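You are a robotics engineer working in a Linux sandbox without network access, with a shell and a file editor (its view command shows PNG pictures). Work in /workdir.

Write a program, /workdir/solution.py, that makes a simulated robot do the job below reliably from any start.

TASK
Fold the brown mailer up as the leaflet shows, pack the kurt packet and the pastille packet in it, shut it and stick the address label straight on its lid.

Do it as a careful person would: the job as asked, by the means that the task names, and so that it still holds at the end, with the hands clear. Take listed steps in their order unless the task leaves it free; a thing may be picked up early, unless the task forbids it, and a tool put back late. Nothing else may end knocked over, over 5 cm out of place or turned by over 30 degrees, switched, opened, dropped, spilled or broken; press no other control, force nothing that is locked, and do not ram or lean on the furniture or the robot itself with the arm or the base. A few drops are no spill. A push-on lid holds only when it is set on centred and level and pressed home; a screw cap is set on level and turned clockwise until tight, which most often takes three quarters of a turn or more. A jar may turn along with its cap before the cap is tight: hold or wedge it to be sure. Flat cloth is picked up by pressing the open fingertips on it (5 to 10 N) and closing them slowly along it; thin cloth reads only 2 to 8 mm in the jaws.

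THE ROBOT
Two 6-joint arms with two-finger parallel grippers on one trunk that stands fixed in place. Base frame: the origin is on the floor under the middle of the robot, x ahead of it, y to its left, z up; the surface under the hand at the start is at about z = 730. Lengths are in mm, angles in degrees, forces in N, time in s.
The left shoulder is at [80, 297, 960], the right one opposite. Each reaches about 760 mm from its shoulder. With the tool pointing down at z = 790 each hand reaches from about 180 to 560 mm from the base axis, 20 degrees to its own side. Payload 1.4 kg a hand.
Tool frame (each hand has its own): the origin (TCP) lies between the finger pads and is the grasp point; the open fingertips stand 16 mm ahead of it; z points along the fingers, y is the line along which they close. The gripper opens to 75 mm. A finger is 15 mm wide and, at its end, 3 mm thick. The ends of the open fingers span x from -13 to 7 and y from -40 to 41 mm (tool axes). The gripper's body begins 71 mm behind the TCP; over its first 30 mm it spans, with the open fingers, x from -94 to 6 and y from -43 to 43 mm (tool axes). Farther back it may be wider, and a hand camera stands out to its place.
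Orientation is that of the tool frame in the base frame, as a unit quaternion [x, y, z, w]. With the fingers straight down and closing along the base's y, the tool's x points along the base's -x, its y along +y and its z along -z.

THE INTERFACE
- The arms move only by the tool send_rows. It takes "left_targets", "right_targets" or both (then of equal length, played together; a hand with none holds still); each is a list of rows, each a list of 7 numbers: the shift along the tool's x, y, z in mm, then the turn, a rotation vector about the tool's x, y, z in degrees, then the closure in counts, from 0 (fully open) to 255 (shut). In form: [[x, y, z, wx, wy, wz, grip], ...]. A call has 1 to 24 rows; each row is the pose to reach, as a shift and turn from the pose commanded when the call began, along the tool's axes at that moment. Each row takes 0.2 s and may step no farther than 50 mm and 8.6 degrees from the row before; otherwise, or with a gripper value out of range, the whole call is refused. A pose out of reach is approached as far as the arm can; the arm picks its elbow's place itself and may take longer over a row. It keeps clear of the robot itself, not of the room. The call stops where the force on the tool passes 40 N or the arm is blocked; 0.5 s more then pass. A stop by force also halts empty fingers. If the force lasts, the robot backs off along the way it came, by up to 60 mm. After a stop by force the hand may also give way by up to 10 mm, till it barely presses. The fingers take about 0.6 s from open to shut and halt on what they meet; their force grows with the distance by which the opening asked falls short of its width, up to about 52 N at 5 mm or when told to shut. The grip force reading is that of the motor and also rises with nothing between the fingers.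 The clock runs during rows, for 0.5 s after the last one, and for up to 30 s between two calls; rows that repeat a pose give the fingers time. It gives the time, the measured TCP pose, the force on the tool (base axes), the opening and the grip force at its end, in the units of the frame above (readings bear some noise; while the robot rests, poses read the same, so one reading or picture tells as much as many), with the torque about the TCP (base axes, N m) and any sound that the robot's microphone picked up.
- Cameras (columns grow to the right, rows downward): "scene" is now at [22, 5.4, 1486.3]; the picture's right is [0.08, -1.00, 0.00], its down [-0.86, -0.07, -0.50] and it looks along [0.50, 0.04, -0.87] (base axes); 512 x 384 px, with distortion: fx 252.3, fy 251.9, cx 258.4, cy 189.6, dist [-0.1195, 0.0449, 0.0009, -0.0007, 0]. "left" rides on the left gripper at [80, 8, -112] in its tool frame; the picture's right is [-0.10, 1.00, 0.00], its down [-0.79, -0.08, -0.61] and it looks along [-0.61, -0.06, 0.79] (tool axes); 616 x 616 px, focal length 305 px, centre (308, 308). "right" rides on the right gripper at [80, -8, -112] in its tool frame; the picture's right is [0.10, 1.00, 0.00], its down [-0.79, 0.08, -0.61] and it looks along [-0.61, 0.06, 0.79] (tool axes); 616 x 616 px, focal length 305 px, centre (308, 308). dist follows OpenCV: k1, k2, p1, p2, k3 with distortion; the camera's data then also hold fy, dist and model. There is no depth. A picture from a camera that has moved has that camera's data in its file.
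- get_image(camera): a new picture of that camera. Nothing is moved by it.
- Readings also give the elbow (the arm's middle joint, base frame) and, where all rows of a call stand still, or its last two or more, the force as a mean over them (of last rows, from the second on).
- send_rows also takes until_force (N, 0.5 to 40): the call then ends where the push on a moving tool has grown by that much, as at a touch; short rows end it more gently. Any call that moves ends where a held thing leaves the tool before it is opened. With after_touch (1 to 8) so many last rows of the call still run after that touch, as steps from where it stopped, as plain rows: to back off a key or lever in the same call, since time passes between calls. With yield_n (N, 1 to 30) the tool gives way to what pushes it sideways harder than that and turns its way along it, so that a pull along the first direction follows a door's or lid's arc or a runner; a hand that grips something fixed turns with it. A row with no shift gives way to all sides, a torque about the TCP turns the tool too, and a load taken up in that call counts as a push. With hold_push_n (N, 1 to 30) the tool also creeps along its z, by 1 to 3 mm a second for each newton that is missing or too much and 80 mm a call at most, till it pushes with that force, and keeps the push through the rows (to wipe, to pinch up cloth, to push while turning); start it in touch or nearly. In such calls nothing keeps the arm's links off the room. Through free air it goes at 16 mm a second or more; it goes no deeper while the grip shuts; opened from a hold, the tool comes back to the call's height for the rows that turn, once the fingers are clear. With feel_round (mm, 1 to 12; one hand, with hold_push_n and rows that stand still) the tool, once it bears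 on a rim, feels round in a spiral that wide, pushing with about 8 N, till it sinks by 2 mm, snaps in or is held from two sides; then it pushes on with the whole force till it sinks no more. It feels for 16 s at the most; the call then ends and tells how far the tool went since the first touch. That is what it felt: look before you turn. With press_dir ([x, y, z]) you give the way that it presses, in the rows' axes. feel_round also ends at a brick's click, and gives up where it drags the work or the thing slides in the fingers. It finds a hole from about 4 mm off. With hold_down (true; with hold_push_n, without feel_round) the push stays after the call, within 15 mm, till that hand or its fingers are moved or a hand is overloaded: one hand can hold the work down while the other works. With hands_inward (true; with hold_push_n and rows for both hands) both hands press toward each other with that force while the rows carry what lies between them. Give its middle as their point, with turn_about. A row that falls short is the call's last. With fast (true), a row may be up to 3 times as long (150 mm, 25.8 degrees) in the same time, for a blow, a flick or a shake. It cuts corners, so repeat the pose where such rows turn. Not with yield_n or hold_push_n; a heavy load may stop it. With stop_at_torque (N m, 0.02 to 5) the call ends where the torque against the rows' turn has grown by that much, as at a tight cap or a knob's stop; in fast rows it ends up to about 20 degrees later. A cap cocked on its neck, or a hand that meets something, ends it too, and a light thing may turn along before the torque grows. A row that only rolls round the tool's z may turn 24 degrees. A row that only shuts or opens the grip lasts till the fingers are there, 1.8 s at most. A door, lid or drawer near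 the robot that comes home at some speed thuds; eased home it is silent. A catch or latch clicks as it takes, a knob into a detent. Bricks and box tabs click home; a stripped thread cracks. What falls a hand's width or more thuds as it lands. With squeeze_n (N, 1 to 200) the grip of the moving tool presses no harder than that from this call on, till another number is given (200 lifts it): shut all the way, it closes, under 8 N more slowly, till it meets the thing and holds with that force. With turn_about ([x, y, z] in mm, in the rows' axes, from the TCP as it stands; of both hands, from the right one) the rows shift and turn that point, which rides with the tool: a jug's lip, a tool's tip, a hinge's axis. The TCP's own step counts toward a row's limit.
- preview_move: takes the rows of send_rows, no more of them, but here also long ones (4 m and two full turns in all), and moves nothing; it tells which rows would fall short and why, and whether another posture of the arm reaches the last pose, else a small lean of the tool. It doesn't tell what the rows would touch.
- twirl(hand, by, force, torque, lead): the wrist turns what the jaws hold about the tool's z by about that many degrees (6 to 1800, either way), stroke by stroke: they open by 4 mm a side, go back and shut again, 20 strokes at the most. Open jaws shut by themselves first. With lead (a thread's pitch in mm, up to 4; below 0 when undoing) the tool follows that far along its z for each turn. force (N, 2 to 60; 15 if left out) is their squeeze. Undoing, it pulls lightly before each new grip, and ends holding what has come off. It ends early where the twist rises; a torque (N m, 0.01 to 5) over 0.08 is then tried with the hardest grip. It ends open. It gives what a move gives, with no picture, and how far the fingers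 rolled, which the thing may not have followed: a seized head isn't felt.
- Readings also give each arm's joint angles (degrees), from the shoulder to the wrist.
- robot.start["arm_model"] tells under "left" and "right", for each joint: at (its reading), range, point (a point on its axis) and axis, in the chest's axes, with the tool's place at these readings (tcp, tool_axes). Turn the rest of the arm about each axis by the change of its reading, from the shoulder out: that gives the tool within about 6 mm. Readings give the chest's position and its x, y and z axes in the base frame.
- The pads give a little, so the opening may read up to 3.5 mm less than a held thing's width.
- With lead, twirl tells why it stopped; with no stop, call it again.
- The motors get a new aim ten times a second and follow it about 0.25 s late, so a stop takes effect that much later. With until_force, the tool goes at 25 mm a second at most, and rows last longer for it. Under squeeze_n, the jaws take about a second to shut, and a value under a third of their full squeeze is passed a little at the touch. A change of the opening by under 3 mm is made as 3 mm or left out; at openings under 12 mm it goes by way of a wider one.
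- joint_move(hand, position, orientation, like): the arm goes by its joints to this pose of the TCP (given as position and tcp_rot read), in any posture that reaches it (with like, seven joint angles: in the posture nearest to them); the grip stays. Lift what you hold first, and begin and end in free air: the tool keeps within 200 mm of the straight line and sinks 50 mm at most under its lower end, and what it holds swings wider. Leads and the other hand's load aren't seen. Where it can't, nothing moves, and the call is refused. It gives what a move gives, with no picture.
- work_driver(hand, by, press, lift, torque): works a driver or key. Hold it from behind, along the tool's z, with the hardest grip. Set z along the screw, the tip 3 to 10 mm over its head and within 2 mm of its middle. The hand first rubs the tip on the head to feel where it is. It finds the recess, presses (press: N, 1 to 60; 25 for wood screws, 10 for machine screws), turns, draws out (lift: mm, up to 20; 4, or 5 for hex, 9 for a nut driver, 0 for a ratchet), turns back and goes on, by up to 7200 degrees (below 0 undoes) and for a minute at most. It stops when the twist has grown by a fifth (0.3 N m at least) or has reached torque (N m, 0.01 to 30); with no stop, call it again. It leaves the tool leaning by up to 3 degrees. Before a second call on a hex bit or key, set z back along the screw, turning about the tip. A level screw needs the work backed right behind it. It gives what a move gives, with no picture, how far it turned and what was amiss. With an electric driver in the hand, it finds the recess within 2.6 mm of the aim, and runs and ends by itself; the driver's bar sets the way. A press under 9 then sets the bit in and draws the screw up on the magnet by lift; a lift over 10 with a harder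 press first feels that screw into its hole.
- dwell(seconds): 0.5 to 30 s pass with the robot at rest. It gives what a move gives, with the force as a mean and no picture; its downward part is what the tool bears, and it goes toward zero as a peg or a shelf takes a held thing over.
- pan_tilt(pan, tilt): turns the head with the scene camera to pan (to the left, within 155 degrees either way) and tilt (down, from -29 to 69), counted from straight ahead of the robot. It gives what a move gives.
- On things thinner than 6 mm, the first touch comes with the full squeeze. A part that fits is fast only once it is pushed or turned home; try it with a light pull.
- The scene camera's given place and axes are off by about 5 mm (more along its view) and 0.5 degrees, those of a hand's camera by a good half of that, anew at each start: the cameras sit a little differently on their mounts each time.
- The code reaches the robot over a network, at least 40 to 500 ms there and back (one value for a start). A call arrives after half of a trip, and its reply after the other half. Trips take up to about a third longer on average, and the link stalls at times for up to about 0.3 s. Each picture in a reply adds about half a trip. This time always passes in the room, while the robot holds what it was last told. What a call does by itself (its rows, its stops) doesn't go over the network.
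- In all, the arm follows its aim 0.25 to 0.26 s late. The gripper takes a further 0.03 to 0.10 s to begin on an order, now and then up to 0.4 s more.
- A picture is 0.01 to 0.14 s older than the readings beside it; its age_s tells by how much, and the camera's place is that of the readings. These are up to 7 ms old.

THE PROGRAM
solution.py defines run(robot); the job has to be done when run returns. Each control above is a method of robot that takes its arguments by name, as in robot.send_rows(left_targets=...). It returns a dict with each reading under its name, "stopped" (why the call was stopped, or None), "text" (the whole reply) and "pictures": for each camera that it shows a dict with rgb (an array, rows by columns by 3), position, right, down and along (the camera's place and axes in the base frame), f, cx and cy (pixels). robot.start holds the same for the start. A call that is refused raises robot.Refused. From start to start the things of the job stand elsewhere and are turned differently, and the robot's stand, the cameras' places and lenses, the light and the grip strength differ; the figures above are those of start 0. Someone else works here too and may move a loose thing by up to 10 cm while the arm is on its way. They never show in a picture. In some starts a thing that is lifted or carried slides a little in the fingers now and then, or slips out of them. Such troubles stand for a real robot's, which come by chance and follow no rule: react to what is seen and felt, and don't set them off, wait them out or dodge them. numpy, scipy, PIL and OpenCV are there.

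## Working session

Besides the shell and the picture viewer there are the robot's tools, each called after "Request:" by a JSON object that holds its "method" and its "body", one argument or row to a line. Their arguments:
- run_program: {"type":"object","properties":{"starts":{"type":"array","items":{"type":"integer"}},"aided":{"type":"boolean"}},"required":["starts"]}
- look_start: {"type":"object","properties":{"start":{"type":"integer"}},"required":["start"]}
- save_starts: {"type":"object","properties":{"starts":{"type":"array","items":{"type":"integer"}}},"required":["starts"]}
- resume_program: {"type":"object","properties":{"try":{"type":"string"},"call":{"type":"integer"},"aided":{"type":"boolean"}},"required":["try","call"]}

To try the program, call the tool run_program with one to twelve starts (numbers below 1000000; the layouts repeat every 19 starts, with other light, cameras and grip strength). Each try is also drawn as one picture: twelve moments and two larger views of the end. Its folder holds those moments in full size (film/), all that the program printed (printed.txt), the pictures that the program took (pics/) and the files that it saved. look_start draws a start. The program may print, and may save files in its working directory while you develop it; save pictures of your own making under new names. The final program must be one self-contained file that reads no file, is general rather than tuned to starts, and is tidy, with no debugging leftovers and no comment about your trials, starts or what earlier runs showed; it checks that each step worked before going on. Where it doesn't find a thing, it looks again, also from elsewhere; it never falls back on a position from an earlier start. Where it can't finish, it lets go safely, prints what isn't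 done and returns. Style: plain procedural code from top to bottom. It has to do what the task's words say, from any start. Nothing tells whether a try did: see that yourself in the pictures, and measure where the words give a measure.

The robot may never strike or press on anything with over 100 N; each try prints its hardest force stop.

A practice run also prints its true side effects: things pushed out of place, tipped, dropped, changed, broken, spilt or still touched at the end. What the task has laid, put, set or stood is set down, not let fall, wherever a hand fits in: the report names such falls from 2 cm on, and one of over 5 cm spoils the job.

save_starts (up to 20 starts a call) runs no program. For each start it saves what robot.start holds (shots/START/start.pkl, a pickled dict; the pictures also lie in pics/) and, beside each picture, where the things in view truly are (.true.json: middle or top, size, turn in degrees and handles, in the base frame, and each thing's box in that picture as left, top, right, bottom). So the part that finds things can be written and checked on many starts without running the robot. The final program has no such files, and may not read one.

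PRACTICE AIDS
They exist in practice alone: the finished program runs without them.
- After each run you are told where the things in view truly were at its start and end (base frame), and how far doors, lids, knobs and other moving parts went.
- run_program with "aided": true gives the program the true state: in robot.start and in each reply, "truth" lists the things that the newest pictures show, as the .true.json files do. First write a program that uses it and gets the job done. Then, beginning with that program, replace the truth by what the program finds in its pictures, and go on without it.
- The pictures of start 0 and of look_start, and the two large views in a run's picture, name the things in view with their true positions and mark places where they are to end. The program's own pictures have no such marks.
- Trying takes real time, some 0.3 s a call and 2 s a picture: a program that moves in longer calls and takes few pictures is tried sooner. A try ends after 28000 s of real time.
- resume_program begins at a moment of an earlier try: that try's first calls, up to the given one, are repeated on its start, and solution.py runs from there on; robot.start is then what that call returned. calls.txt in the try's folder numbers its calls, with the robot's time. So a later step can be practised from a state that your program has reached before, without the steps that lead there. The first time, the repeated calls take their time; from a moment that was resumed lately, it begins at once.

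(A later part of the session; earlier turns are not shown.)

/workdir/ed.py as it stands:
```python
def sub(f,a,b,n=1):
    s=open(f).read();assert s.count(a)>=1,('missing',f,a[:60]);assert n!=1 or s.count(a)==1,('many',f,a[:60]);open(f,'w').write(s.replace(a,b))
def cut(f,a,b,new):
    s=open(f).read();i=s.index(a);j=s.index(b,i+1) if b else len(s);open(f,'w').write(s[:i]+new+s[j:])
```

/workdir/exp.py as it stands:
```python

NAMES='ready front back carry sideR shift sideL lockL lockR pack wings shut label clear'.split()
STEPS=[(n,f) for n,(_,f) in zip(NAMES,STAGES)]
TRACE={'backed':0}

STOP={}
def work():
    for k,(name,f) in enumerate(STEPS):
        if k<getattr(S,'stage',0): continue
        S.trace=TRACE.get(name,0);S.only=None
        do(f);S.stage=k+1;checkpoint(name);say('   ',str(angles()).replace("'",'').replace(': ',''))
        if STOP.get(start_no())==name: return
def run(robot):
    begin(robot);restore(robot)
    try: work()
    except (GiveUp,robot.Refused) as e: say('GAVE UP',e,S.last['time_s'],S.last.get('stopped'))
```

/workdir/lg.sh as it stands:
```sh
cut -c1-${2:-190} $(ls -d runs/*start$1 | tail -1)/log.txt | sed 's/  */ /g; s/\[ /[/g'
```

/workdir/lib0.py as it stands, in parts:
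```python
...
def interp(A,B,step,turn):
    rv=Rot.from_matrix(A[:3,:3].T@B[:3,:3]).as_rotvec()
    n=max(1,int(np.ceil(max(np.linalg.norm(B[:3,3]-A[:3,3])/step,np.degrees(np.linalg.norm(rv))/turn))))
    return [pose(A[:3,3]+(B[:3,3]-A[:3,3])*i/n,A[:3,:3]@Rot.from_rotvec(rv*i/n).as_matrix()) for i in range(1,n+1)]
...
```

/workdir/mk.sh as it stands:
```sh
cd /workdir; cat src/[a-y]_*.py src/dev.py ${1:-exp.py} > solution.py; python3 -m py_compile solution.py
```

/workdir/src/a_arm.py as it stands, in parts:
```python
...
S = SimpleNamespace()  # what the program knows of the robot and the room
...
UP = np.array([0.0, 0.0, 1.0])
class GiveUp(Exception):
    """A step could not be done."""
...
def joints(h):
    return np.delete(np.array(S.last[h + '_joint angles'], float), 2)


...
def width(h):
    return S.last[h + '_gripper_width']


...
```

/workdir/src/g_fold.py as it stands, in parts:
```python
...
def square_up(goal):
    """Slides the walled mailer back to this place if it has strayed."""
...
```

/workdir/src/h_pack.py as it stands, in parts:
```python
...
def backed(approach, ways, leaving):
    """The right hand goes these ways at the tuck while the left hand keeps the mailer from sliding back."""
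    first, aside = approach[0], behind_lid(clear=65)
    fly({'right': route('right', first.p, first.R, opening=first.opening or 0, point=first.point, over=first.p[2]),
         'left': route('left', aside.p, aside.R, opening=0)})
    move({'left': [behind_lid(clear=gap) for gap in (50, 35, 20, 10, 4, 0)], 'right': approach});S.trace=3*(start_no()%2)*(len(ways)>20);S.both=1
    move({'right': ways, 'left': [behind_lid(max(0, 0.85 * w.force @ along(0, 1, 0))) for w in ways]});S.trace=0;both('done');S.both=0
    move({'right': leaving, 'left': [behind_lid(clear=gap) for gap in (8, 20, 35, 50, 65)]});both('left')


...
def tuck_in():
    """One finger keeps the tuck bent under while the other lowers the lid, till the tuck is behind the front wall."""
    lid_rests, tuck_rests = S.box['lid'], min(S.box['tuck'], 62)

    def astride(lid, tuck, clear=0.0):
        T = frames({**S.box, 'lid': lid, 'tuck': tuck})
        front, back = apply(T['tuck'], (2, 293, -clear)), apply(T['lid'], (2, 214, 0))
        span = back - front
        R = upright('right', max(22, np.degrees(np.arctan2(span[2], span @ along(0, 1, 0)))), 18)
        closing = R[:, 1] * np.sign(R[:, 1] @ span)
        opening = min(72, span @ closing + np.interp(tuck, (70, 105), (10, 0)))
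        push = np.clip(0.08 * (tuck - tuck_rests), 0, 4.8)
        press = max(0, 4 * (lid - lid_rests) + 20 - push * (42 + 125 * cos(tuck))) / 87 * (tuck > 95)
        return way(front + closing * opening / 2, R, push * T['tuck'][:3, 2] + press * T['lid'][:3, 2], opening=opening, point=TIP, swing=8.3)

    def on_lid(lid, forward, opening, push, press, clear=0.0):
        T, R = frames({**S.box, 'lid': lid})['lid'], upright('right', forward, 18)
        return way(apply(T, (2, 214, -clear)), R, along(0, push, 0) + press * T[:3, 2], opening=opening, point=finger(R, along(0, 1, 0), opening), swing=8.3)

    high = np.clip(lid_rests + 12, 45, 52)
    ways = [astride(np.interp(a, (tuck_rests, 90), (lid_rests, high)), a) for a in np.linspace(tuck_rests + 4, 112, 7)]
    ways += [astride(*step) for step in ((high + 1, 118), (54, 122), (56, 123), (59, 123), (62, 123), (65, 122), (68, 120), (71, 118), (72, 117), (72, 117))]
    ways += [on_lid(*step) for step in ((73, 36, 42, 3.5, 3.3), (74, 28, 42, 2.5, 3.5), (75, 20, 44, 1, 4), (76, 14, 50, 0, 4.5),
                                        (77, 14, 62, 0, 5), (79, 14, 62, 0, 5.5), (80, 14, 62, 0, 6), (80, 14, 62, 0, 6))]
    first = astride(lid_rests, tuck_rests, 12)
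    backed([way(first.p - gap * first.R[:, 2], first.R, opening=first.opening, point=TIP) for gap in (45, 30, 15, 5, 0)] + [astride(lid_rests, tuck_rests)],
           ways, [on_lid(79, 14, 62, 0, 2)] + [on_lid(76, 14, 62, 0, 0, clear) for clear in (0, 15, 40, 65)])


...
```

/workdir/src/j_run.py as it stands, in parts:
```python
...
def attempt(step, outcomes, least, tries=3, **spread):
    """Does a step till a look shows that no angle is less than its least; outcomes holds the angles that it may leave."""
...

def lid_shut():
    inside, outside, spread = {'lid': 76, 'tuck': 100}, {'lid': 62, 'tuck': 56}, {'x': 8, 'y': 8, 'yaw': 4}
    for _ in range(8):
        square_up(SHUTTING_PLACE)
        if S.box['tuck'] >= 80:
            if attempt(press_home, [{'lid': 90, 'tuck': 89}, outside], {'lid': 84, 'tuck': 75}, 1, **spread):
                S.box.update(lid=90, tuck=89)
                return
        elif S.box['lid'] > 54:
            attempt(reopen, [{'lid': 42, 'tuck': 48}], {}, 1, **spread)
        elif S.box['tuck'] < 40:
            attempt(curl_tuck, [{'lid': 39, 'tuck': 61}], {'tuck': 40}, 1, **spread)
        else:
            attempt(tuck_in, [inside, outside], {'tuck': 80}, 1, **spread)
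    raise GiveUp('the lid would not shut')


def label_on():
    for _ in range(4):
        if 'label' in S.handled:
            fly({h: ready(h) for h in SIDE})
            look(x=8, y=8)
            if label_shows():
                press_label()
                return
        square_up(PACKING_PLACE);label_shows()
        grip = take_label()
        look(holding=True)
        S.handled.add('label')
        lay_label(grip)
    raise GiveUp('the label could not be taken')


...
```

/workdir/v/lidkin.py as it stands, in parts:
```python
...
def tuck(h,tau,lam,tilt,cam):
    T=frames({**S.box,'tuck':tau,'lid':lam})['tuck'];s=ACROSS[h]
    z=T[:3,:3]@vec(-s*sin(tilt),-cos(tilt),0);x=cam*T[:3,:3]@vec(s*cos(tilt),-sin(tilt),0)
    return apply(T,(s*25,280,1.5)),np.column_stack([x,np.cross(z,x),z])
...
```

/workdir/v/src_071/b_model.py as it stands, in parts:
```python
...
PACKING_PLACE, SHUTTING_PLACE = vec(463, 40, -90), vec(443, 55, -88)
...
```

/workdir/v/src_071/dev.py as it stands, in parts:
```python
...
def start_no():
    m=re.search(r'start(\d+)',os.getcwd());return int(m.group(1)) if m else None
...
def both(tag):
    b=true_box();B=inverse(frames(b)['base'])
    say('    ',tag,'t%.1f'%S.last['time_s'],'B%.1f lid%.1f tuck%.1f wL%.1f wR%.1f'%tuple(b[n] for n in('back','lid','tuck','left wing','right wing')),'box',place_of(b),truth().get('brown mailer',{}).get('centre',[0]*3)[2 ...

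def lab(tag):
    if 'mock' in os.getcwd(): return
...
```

```bash
cd /workdir; sh lg.sh 247 230
```

```text
RESTORED /workdir/ck/247_515.0.pkl 515.0
 square up {'x': np.float64(479.464174917326), 'y': np.float64(38.23748481343607), 'yaw': np.float64(-89.67289034803426)} [443. 55. -88.]
 LOOK 20 t525 share 0.97 x 444(442) y 53(54) yaw -87(-87)
 done t535.4 B90.7 lid34.6 tuck59.5 wL85.9 wR85.3 box [445. 52. -86.] 731.0 0 r[-6 -69 157] off[-6 4 5] rot[2 1 0] f[6 -9 0] l[-2 72 49] off[-1 2 4] rot[0 0 1] f[-1 1 0]
 left t537.6 B90.7 lid34.4 tuck58.5 wL85.9 wR85.2 box [445. 52. -86.] 731.0 0 r[0 -100 190] off[0 -1 1] rot[0 0 0] f[-6 8 1] l[-131 89 90] off[0 1 -6] rot[0 0 0] f[0 0 -5]
 LOOK 21 t539 share 0.91 x 447(445) y 52(52) yaw -86(-86) lid 36(34) tuck 56(58)
 t547.5 B90.7 lid40.4 tuck81.0 wL87.0 wR87.2 box [445. 52. -86.] 731.0 0 r[0 -24 151] off[-2 0 2] rot[0 1 0] f[1 -1 5] l[-1 74 50] off[1 0 5] rot[0 0 0] f[-1 0 2]
 t548.8 B90.8 lid45.0 tuck105.9 wL87.7 wR87.7 box [447. 52. -86.] 731.0 0 r[3 -20 126] off[1 4 3] rot[1 0 -1] f[0 -3 5] l[-1 72 50] off[2 0 5] rot[0 0 0] f[0 6 4]
 t550.2 B91.1 lid53.7 tuck122.2 wL88.1 wR88.1 box [447. 52. -86.] 731.0 0 r[3 -21 108] off[1 0 -1] rot[0 0 0] f[-6 4 2] l[-1 72 50] off[2 0 5] rot[0 0 0] f[-1 0 4]
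 t551.4 B91.2 lid58.5 tuck124.3 wL88.2 wR88.2 box [447. 52. -86.] 731.0 0 r[2 -24 99] off[0 2 3] rot[0 0 0] f[-5 2 1] l[-1 72 50] off[2 0 5] rot[0 0 0] f[-2 2 4]
 t553.2 B91.2 lid61.4 tuck125.1 wL88.3 wR88.3 box [447. 52. -86.] 731.0 0 r[3 -25 89] off[0 7 8] rot[1 1 0] f[0 -1 7] l[-1 72 49] off[1 -1 4] rot[0 0 0] f[-3 -7 4]
 t554.6 B91.2 lid61.4 tuck126.0 wL88.3 wR88.3 box [447. 52. -86.] 731.0 0 r[1 -7 106] off[-1 10 13] rot[3 1 -1] f[1 -2 -1] l[-1 72 50] off[2 0 5] rot[0 0 0] f[-1 1 3]
 t556.3 B91.2 lid70.0 tuck102.6 wL88.5 wR88.5 box [447. 52. -86.] 731.0 0 r[-1 -10 93] off[-3 8 5] rot[2 0 0] f[6 -4 4] l[-1 72 50] off[1 0 5] rot[0 0 0] f[-2 -5 2]
 t557.5 B91.2 lid86.9 tuck92.7 wL88.9 wR88.9 box [432. 46. -85.] 731.0 0 r[-1 -13 72] off[2 -9 -11] rot[-2 -1 0] f[-2 6 5] l[-5 87 49] off[1 -1 4] rot[0 0 0] f[-1 -4 3]
 t558.4 B91.2 lid86.9 tuck92.6 wL88.9 wR88.9 box [432. 46. -85.] 731.0 0 r[-1 -13 72] off[2 -9 -11] rot[-2 0 0] f[-2 5 5] l[-5 87 49] off[1 -1 4] rot[0 0 0] f[-1 -5 2]
 done t558.4 B91.2 lid86.9 tuck92.6 wL88.9 wR88.9 box [432. 46. -85.] 731.0 0 r[-1 -13 72] off[2 -9 -11] rot[-2 0 0] f[-2 5 5] l[-5 87 49] off[1 -1 4] rot[0 0 0] f[-1 -5 2]
 left t560.7 B91.2 lid86.9 tuck92.6 wL88.9 wR88.9 box [432. 46. -85.] 731.0 0 r[-3 12 154] off[-1 -2 2] rot[0 0 0] f[-1 -1 -4] l[-137 105 91] off[-2 1 -5] rot[0 0 0] f[1 0 -5]
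 LOOK 22 t562 share 0.91 x 434(432) y 47(46) yaw -85(-85) lid 89(87) tuck 82(93)
 LOOK 23 t574 share 0.92 x 435(435) y 45(45) yaw -85(-85) lid 108(91) tuck 73(89)
 FAILED {'lid': 108, 'tuck': 73}
beyond reach right [362.2 -106.8 780.9] [2.4 65. 140.3 -101.7 20.7 65.7]
beyond reach right [356. -101.7 770.4] [3.2 73.1 134.4 -113.1 17.1 74.4]
beyond reach right [349.7 -96.6 760. ] [4.3 79.5 128. -121.6 13.9 82.3]
beyond reach right [346.6 -94. 754.8] [4.9 82. 125. -124.6 12.4 85.7]
beyond reach right [346.6 -94. 754.8] [4.9 82. 125. -124.6 12.4 85.7]
 TEXT 578.9 ['the right wrist leant on something, up to 19 N', 'stopped in row 13 (right hand): the force on the tool passed its limit at 47 N (the readings are from after the stop); the commanded pose is now the measured one']
beyond reach right [354.4 -114.9 783.6] [0.7 66.6 135.1 -97.8 10.6 69. ]
beyond reach right [354.4 -114.9 783.6] [0.7 66.6 135.1 -97.8 10.6 69. ]
beyond reach right [354.4 -114.9 783.6] [0.7 66.6 135.1 -97.8 10.6 69. ]
beyond reach right [347.6 -159.3 785.8] [-2.2 64. 136.2 -88.6 7.9 61.3]
 TEXT 580.2 ['right hand out of reach, approached as far as the arm can: row 1 (row 1: joint 4 at its end (1 is at the shoulder); short by 4.0 mm and 5.0 degrees)', 'the right wrist leant on something, up to 8 N']
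beyond reach right [356.9 -113.9 785.3] [0.9 63.7 136. -91.4 11.5 63.8]
beyond reach right [356.9 -113.9 785.3] [0.9 63.7 136. -91.4 11.5 63.8]
beyond reach right [356.9 -113.9 785.3] [0.9 63.7 136. -91.4 11.5 63.8]
 TEXT 582.8 ['right hand out of reach, approached as far as the arm can: row 1 (row 1: joint 4 at its end (1 is at the shoulder); short by 3.0 mm and 3.0 degrees)']
 FAILED an arm met something on its way
beyond reach right [356.4 -113.4 785.1] [1. 63.7 136.1 -91.4 11.6 63.7]
beyond reach right [356.4 -113.4 785.1] [1. 63.7 136.1 -91.4 11.6 63.7]
 TEXT 587.3 ['the right wrist leant on something, up to 5 N']
 LOOK 24 t587 share 0.92 x 435(432) y 46(46) yaw -85(-85) lid 94(91) tuck 81(89)
 TEXT 592.0 ['the right wrist leant on something, up to 6 N']
 LOOK 25 t600 share 0.92 x 434(434) y 46(46) yaw -85(-85) lid 97(91) tuck 81(89)
CHECKPOINT shut 599.9
 {tL92, tR91, oL90, oR90, wL89, iL87, wR89, iR89, lid91, F89, tuck89, B91}
 square up {'x': np.float64(434.29287614419565), 'y': np.float64(45.58549282915979), 'yaw': np.float64(-84.68280322347566)} [463. 40. -90.]
 LOOK 26 t611 share 0.96 x 464(464) y 40(40) yaw -92(-92)
 label shows 0.90978974 0.8952266
 found label [438. -372. 805.] -68.0 0.99 [[436.0, -373.0, 805.0], -68.0]
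 label [438. -372. 805.] -68.0 namespace(camera=1, skew=35, slope=30) {'name': 'address label', 'centre': [436.0, -373.0, 805.0], 'size': [76.0, 100.0, 0.0], 'yaw': -68.0, 'tilt': 0, 'foot_top_z': [804.0, 806.0]}
 LAB pinched t628.1 [439.0, -371.0, 814.0] -68.0 1 on box [411. -12. 84.] 24 tip [407. -386. 813.] [1. -1. 5.] w0.3 f [-0. 6. 6.] feeder [468.0, -360.0, 767.0] lid90.9 [464.1 39.7 -91.8]
 LAB peeled t631.8 [482.0, -356.0, 893.0] -68.0 65 on box [395. 30. 163.] 24 tip [469. -359. 926.] [3. 2. 5.] w0.3 f [-9. 5. -1.] feeder [468.0, -360.0, 767.0] lid90.9 [464.1 39.7 -91.8]
 LOOK 27 t633 share 0.96 x 464(464) y 40(40) yaw -91(-91)
 LAB over t637.9 [475.0, 40.0, 850.0] -90.0 42 on box [-1. 11. 120.] 1 tip [450. 41. 875.] [-3. 2. -4.] w0.3 f [2. 1. 3.] feeder [468.0, -360.0, 767.0] lid90.9 [464. 39.7 -91.3]
 LAB laid t642.0 [477.0, 35.0, 806.0] -91.0 2 on box [4. 13. 76.] 0 tip [442. 40. 808.] [5. -1. 8.] w0.3 f [-5. -6. 10.] feeder [468.0, -360.0, 767.0] lid90.9 [464. 39.7 -91.3]
 LAB left go t652.4 [474.0, 37.0, 796.0] -90.0 2 on box [2. 10. 66.] 1 tip [365. 43. 843.] [3. 1. 7.] w13.9 f [4. 1. -4.] feeder [468.0, -360.0, 767.0] lid91.0 [464. 39.7 -91.3]
 LOOK 28 t660 share 0.86 x 465(465) y 44(44) yaw -91(-91)
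 label shows 0.18103738 0.9037056
CHECKPOINT label 677.9
 {lid91, F89, tuck89, tR91, tL92, wR89, iR89, wL89, oR90, B91, iL88, oL90}
 LAB end t681.0 [474.0, 37.0, 795.0] -90.0 2 on box [6. 9. 65.] 1 tip [166. -508. 988.] [-4. 2. 3.] w13.9 f [-2. 6. -5.] feeder [468.0, -360.0, 767.0] lid90.0 [465.5 43.5 -91.1]
 label shows 0.18465158 0.9129267
CHECKPOINT clear 681.0
 {}
```

View /workdir/runs/072_start247/film.png

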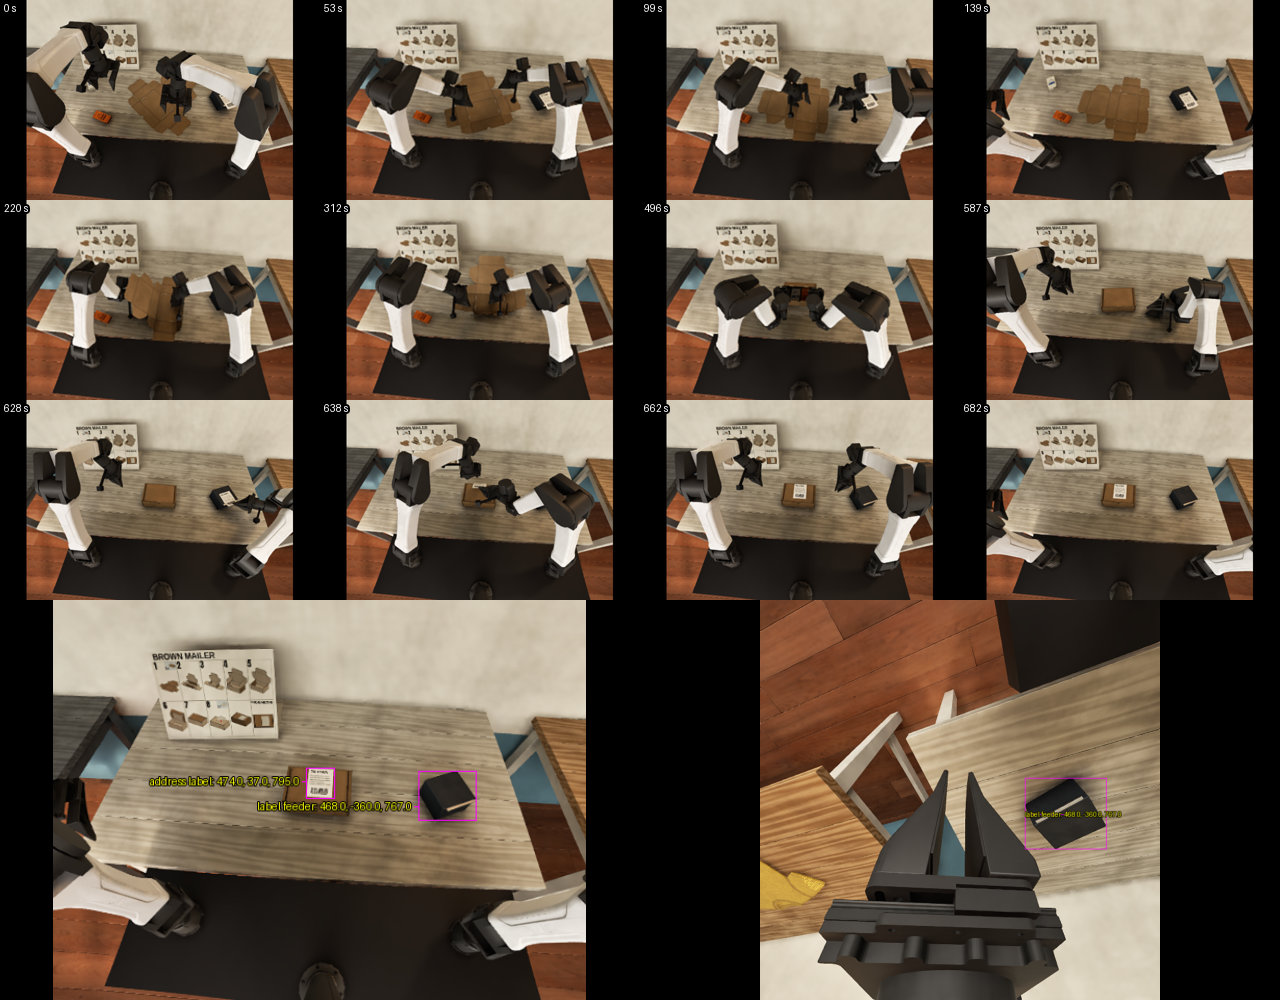

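```bash
cd /workdir; for d in $(ls -d runs/06[0-9]_* runs/070_*); do n=$(grep -a -c "lid[0-9.]* tuck[0-9.]* wL" $d/log.txt); if [ "$n" -gt 5 ]; then echo "$d: $(grep -a -o "lid[0-9.]* tuck[0-9.]* wL" $d/log.txt | sed 's/lid//;s/ tuck/\//;s/ wL//' | tr '\n' ' ' | cut -c1-420)"; fi; done; cat runs/072_start247/printed.txt | tail -5; grep -n "def fit_mailer" -A48 src/c_see.py
```

```text
runs/060_start56: 46.2/6.4 55.1/16.2 60.7/10.0 66.9/2.6 45.0/4.9 47.3/5.1 47.3/5.1 49.0/5.1 55.6/5.6 63.7/6.6 68.1/7.4 73.3/5.5 73.7/1.6 87.8/13.2 87.7/2.9 61.6/0.9 61.6/0.9 61.6/0.9 61.6/0.9 
runs/062_start56: 42.7/14.7 46.8/35.7 47.5/36.7 63.7/11.5 42.6/21.4 42.5/18.5 42.5/18.5 42.5/18.5 42.5/18.5 42.5/18.5 42.4/18.7 44.7/29.2 47.4/42.0 47.9/56.9 48.5/80.8 48.2/98.4 44.4/117.9 42.4/121.7 39.5/92.2 39.7/64.7 39.7/64.6 39.7/64.6 39.7/64.6 40.5/64.6 44.6/68.5 55.3/86.3 59.1/111.7 65.3/114.8 73.3/113.4 76.8/112.4 76.8/112.2 77.8/99.4 80.7/97.6 86.8/92.7 90.9/88.7 90.9/88.7 90.9/88.7 90.9/88.7 90.9/88.7 90.9/90.0 90.9/88.7 90.
161:def fit_mailer(views, guesses, spread):
162-    """The best fit to the pictures from any of these states; spread tells how far each free value may be off."""
163-    for view in views:
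164-        sort_pixels(view, camera_pose(view), guesses[0])
165-    fits = [fit_from(views, guess, spread) for guess in guesses];S.fits=fits
166-    return max(fits, key=lambda fit: fit[2] * (1 + fit[1] / 4))[:2]
```

View /workdir/runs/072_start247/look23.jpg

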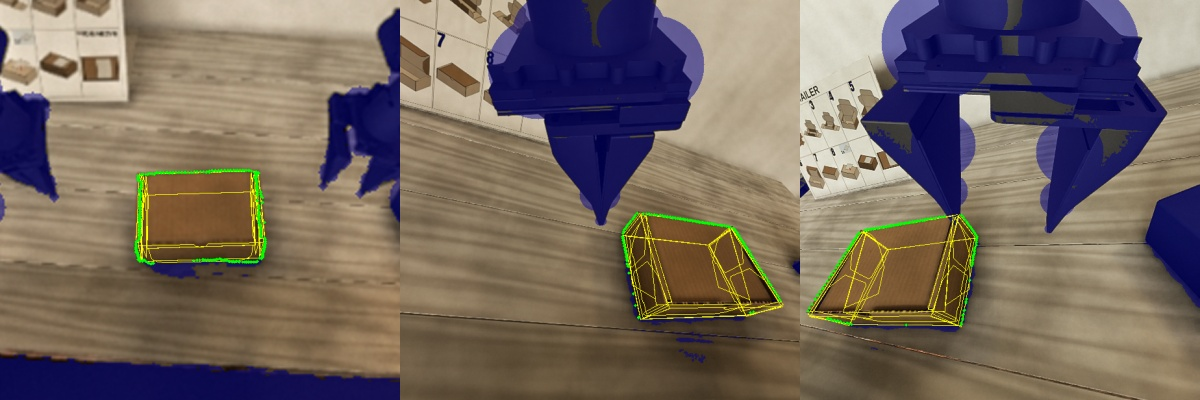

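```bash
cd /workdir; python3 - <<'EOF'
from ed import *
H='src/h_pack.py';J='src/j_run.py'
cut(J,"def lid_shut():","def label_on():",'''def lid_shut():
    inside, outside, spread = {'lid': 76, 'tuck': 100}, {'lid': 62, 'tuck': 56}, {'x': 8, 'y': 8, 'yaw': 4}
    for _ in range(8):
        square_up(SHUTTING_PLACE)
        if S.box['lid'] > 82 or S.box['lid'] + S.box['tuck'] > 152:
            if attempt(press_home, [{'lid': 90, 'tuck': 89}, outside], {'lid': 84}, 1, **spread):
                S.box.update(lid=90, tuck=89)
                return
        elif S.box['lid'] > 54:
            attempt(reopen, [{'lid': 42, 'tuck': 48}], {}, 1, **spread)
        elif S.box['tuck'] < 40:
            attempt(curl_tuck, [{'lid': 37, 'tuck': 60}], {'tuck': 40}, 1, **spread)
        else:
            attempt(tuck_in, [inside, outside], {'lid': 66}, 1, **spread)
    raise GiveUp('the lid would not shut')


''')
sub(H,"((high + 1, 118), (54, 122), (56, 123), (59, 123), (62, 123), (65, 122), (68, 120), (71, 118), (72, 117), (72, 117))","((high + 1, 116), (54, 118), (56, 119), (59, 119), (62, 119), (65, 118), (68, 117), (70, 116), (72, 115), (72, 115), (72, 115))")
sub(H,"R, push * T['tuck'][:3, 2] + press * T['lid'][:3, 2], opening=opening","R, push * T['tuck'][:3, 2] + press * T['lid'][:3, 2] - np.interp(lid, (59, 70), (0, 2.5)) * UP,\n                   opening=opening")
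sub(H,"S.trace=3*(start_no()%2)*(len(ways)>20)","S.trace=2*(start_no()%2)*(len(ways)>20)")
sub('src/dev.py',"(B[:3,:3]@S.last[h+'_ft_force']).round().astype(int)) for h in S.moved])\n\ndef lab","(B[:3,:3]@S.last[h+'_ft_force']).round().astype(int)) for h in S.moved[:1]],'w%.1f/%.1f g%.0f'%(width('right'),S.arm['right'].opening,S.last['right_gripper_force']),'dq',joints('right')-S.arm['right'].aim)\n\ndef lab")
sub('exp.py',"STOP={}","STOP={247:'shut'}")
EOF
sh mk.sh; ls runs/072_start247 | head -30
```

```text
calls.txt
film
film.png
lab_end.pkl
lab_laid.pkl
lab_left go.pkl
lab_over.pkl
lab_peeled.pkl
lab_pinched.pkl
log.txt
look20.jpg
look20.pkl
look21.jpg
look21.pkl
look22.jpg
look22.pkl
look23.jpg
look23.pkl
look24.jpg
look24.pkl
look25.jpg
look25.pkl
look26.jpg
look26.pkl
look27.jpg
look27.pkl
look28.jpg
look28.pkl
pics
printed.txt
```

Request:
{"method": "resume_program", "body": {
  "try": "071_start247",
  "call": 287,
  "aided": true
}}

```text
start 247: the program ran to its end; ended at 691 s after 135 calls; force stops 0; side effects: none; picture: runs/073_start247/film.png
truly, at the start (base frame, mm): brown mailer middle [418.0, 52.0, 731.0], turned -132.0 degrees; kurt packet middle [549.0, 519.0, 740.0], turned 119.0 degrees; brown mailer inside top [421.0, 49.0, 733.0], turned -132.0 degrees; pastille packet middle [305.0, 373.0, 739.0], turned 162.0 degrees; address label middle [431.0, -371.0, 805.0], turned -67.0 degrees; brown mailer right wall top middle [309.0, -71.0, 731.0], turned to 0.0 degrees (shut 90.0, open 0.0); brown mailer right inner wall middle [286.0, -97.0, 731.0], turned to 0.0 degrees (shut 90.0, open 0.0); brown mailer right outer wall middle [332.0, -45.0, 731.0], turned to 0.0 degrees (shut 90.0, open 0.0); brown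 mailer right front ear middle [265.0, 22.0, 731.0], turned to -0.0 degrees (shut 90.0, open 0.0); brown mailer right back ear middle [406.0, -103.0, 731.0], turned to 0.0 degrees (shut 90.0, open 0.0); brown mailer front wall middle [347.0, 115.0, 731.0], turned to 0.0 degrees (shut 90.0, open 0.0); brown mailer left front ear middle [429.0, 207.0, 731.0], turned to -0.0 degrees (shut 90.0, open 0.0); brown mailer back wall middle [490.0, -11.0, 731.0], turned to -0.0 degrees (shut 90.0, open 0.0); brown mailer right lid wing middle [487.0, -157.0, 731.0], turned to 0.0 degrees (shut 90.0, open 0.0); brown mailer left outer wall middle [504.0, 149.0, 731.0], turned to 0.0 degrees (shut 90.0, open 0.0); brown mailer left wall top middle [527.0, 175.0, 731.0], turned to 0.0 degrees (shut 90.0, open 0.0)
truly, at the end (base frame, mm): address label middle [431.0, -371.0, 805.0], turned -67.0 degrees; brown mailer right wall top middle [430.0, -44.0, 794.0], turned to 90.5 degrees (shut 90.0, open 0.0); brown mailer left wall top middle [424.0, 146.0, 794.0], turned to 91.9 degrees (shut 90.0, open 0.0); brown mailer right outer wall middle [430.0, -48.0, 763.0], turned to 89.6 degrees (shut 90.0, open 0.0); brown mailer left outer wall middle [424.0, 149.0, 763.0], turned to 89.6 degrees (shut 90.0, open 0.0); brown mailer right lid wing middle [429.0, -37.0, 769.0], turned to 89.0 degrees (shut 90.0, open 0.0); brown mailer right inner wall middle [430.0, -41.0, 763.0], turned to 88.8 degrees (shut 90.0, open 0.0); brown mailer left lid wing middle [424.0, 138.0, 769.0], turned to 89.0 degrees (shut 90.0, open 0.0); brown mailer left inner wall middle [424.0, 142.0, 763.0], turned to 87.5 degrees (shut 90.0, open 0.0); brown mailer lid middle [427.0, 51.0, 792.0], turned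 to 90.9 degrees (shut 90.0, open 0.0); label feeder middle [462.0, -358.0, 767.0], turned -67.0 degrees; brown mailer front wall middle [362.0, 49.0, 763.0], turned to 89.2 degrees (shut 90.0, open 0.0); brown mailer tuck flap middle [365.0, 49.0, 762.0], turned to 88.7 degrees (shut 90.0, open 0.0); brown mailer back wall middle [490.0, 53.0, 763.0], turned to 91.2 degrees (shut 90.0, open 0.0); leaflet middle [783.0, 421.0, 863.0], turned -87.0 degrees
truly, parts that move: brown mailer right wall top turns from 90 (shut) to 0 (open) degrees: 0 at the start, 0 to 91 on the way, 90.5 at the end; brown mailer right inner wall turns from 90 (shut) to 0 (open) degrees: 0 at the start, 0 to 88.8 on the way, 88.8 at the end; brown mailer right outer wall turns from 90 (shut) to 0 (open) degrees: 0 at the start, 0 to 89.9 on the way, 89.6 at the end; brown mailer right front ear turns from 90 (shut) to 0 (open) degrees: -0 at the start, -0 to 89.6 on the way, 89.6 at the end; brown mailer right back ear turns from 90 (shut) to 0 (open) degrees: 0 at the start, 0 to 0 on the way, 0 at the end; brown mailer front wall turns from 90 (shut) to 0 (open) degrees: 0 at the start, 0 to 89.6 on the way, 89.2 at the end; brown mailer left front ear turns from 90 (shut) to 0 (open) degrees: -0 at the start, -0 to 89.6 on the way, 89.6 at the end; brown mailer back wall turns from 90 (shut) to 0 (open) degrees: -0 at the start, -0 to 91.2 on the way, 91.2 at the end
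```

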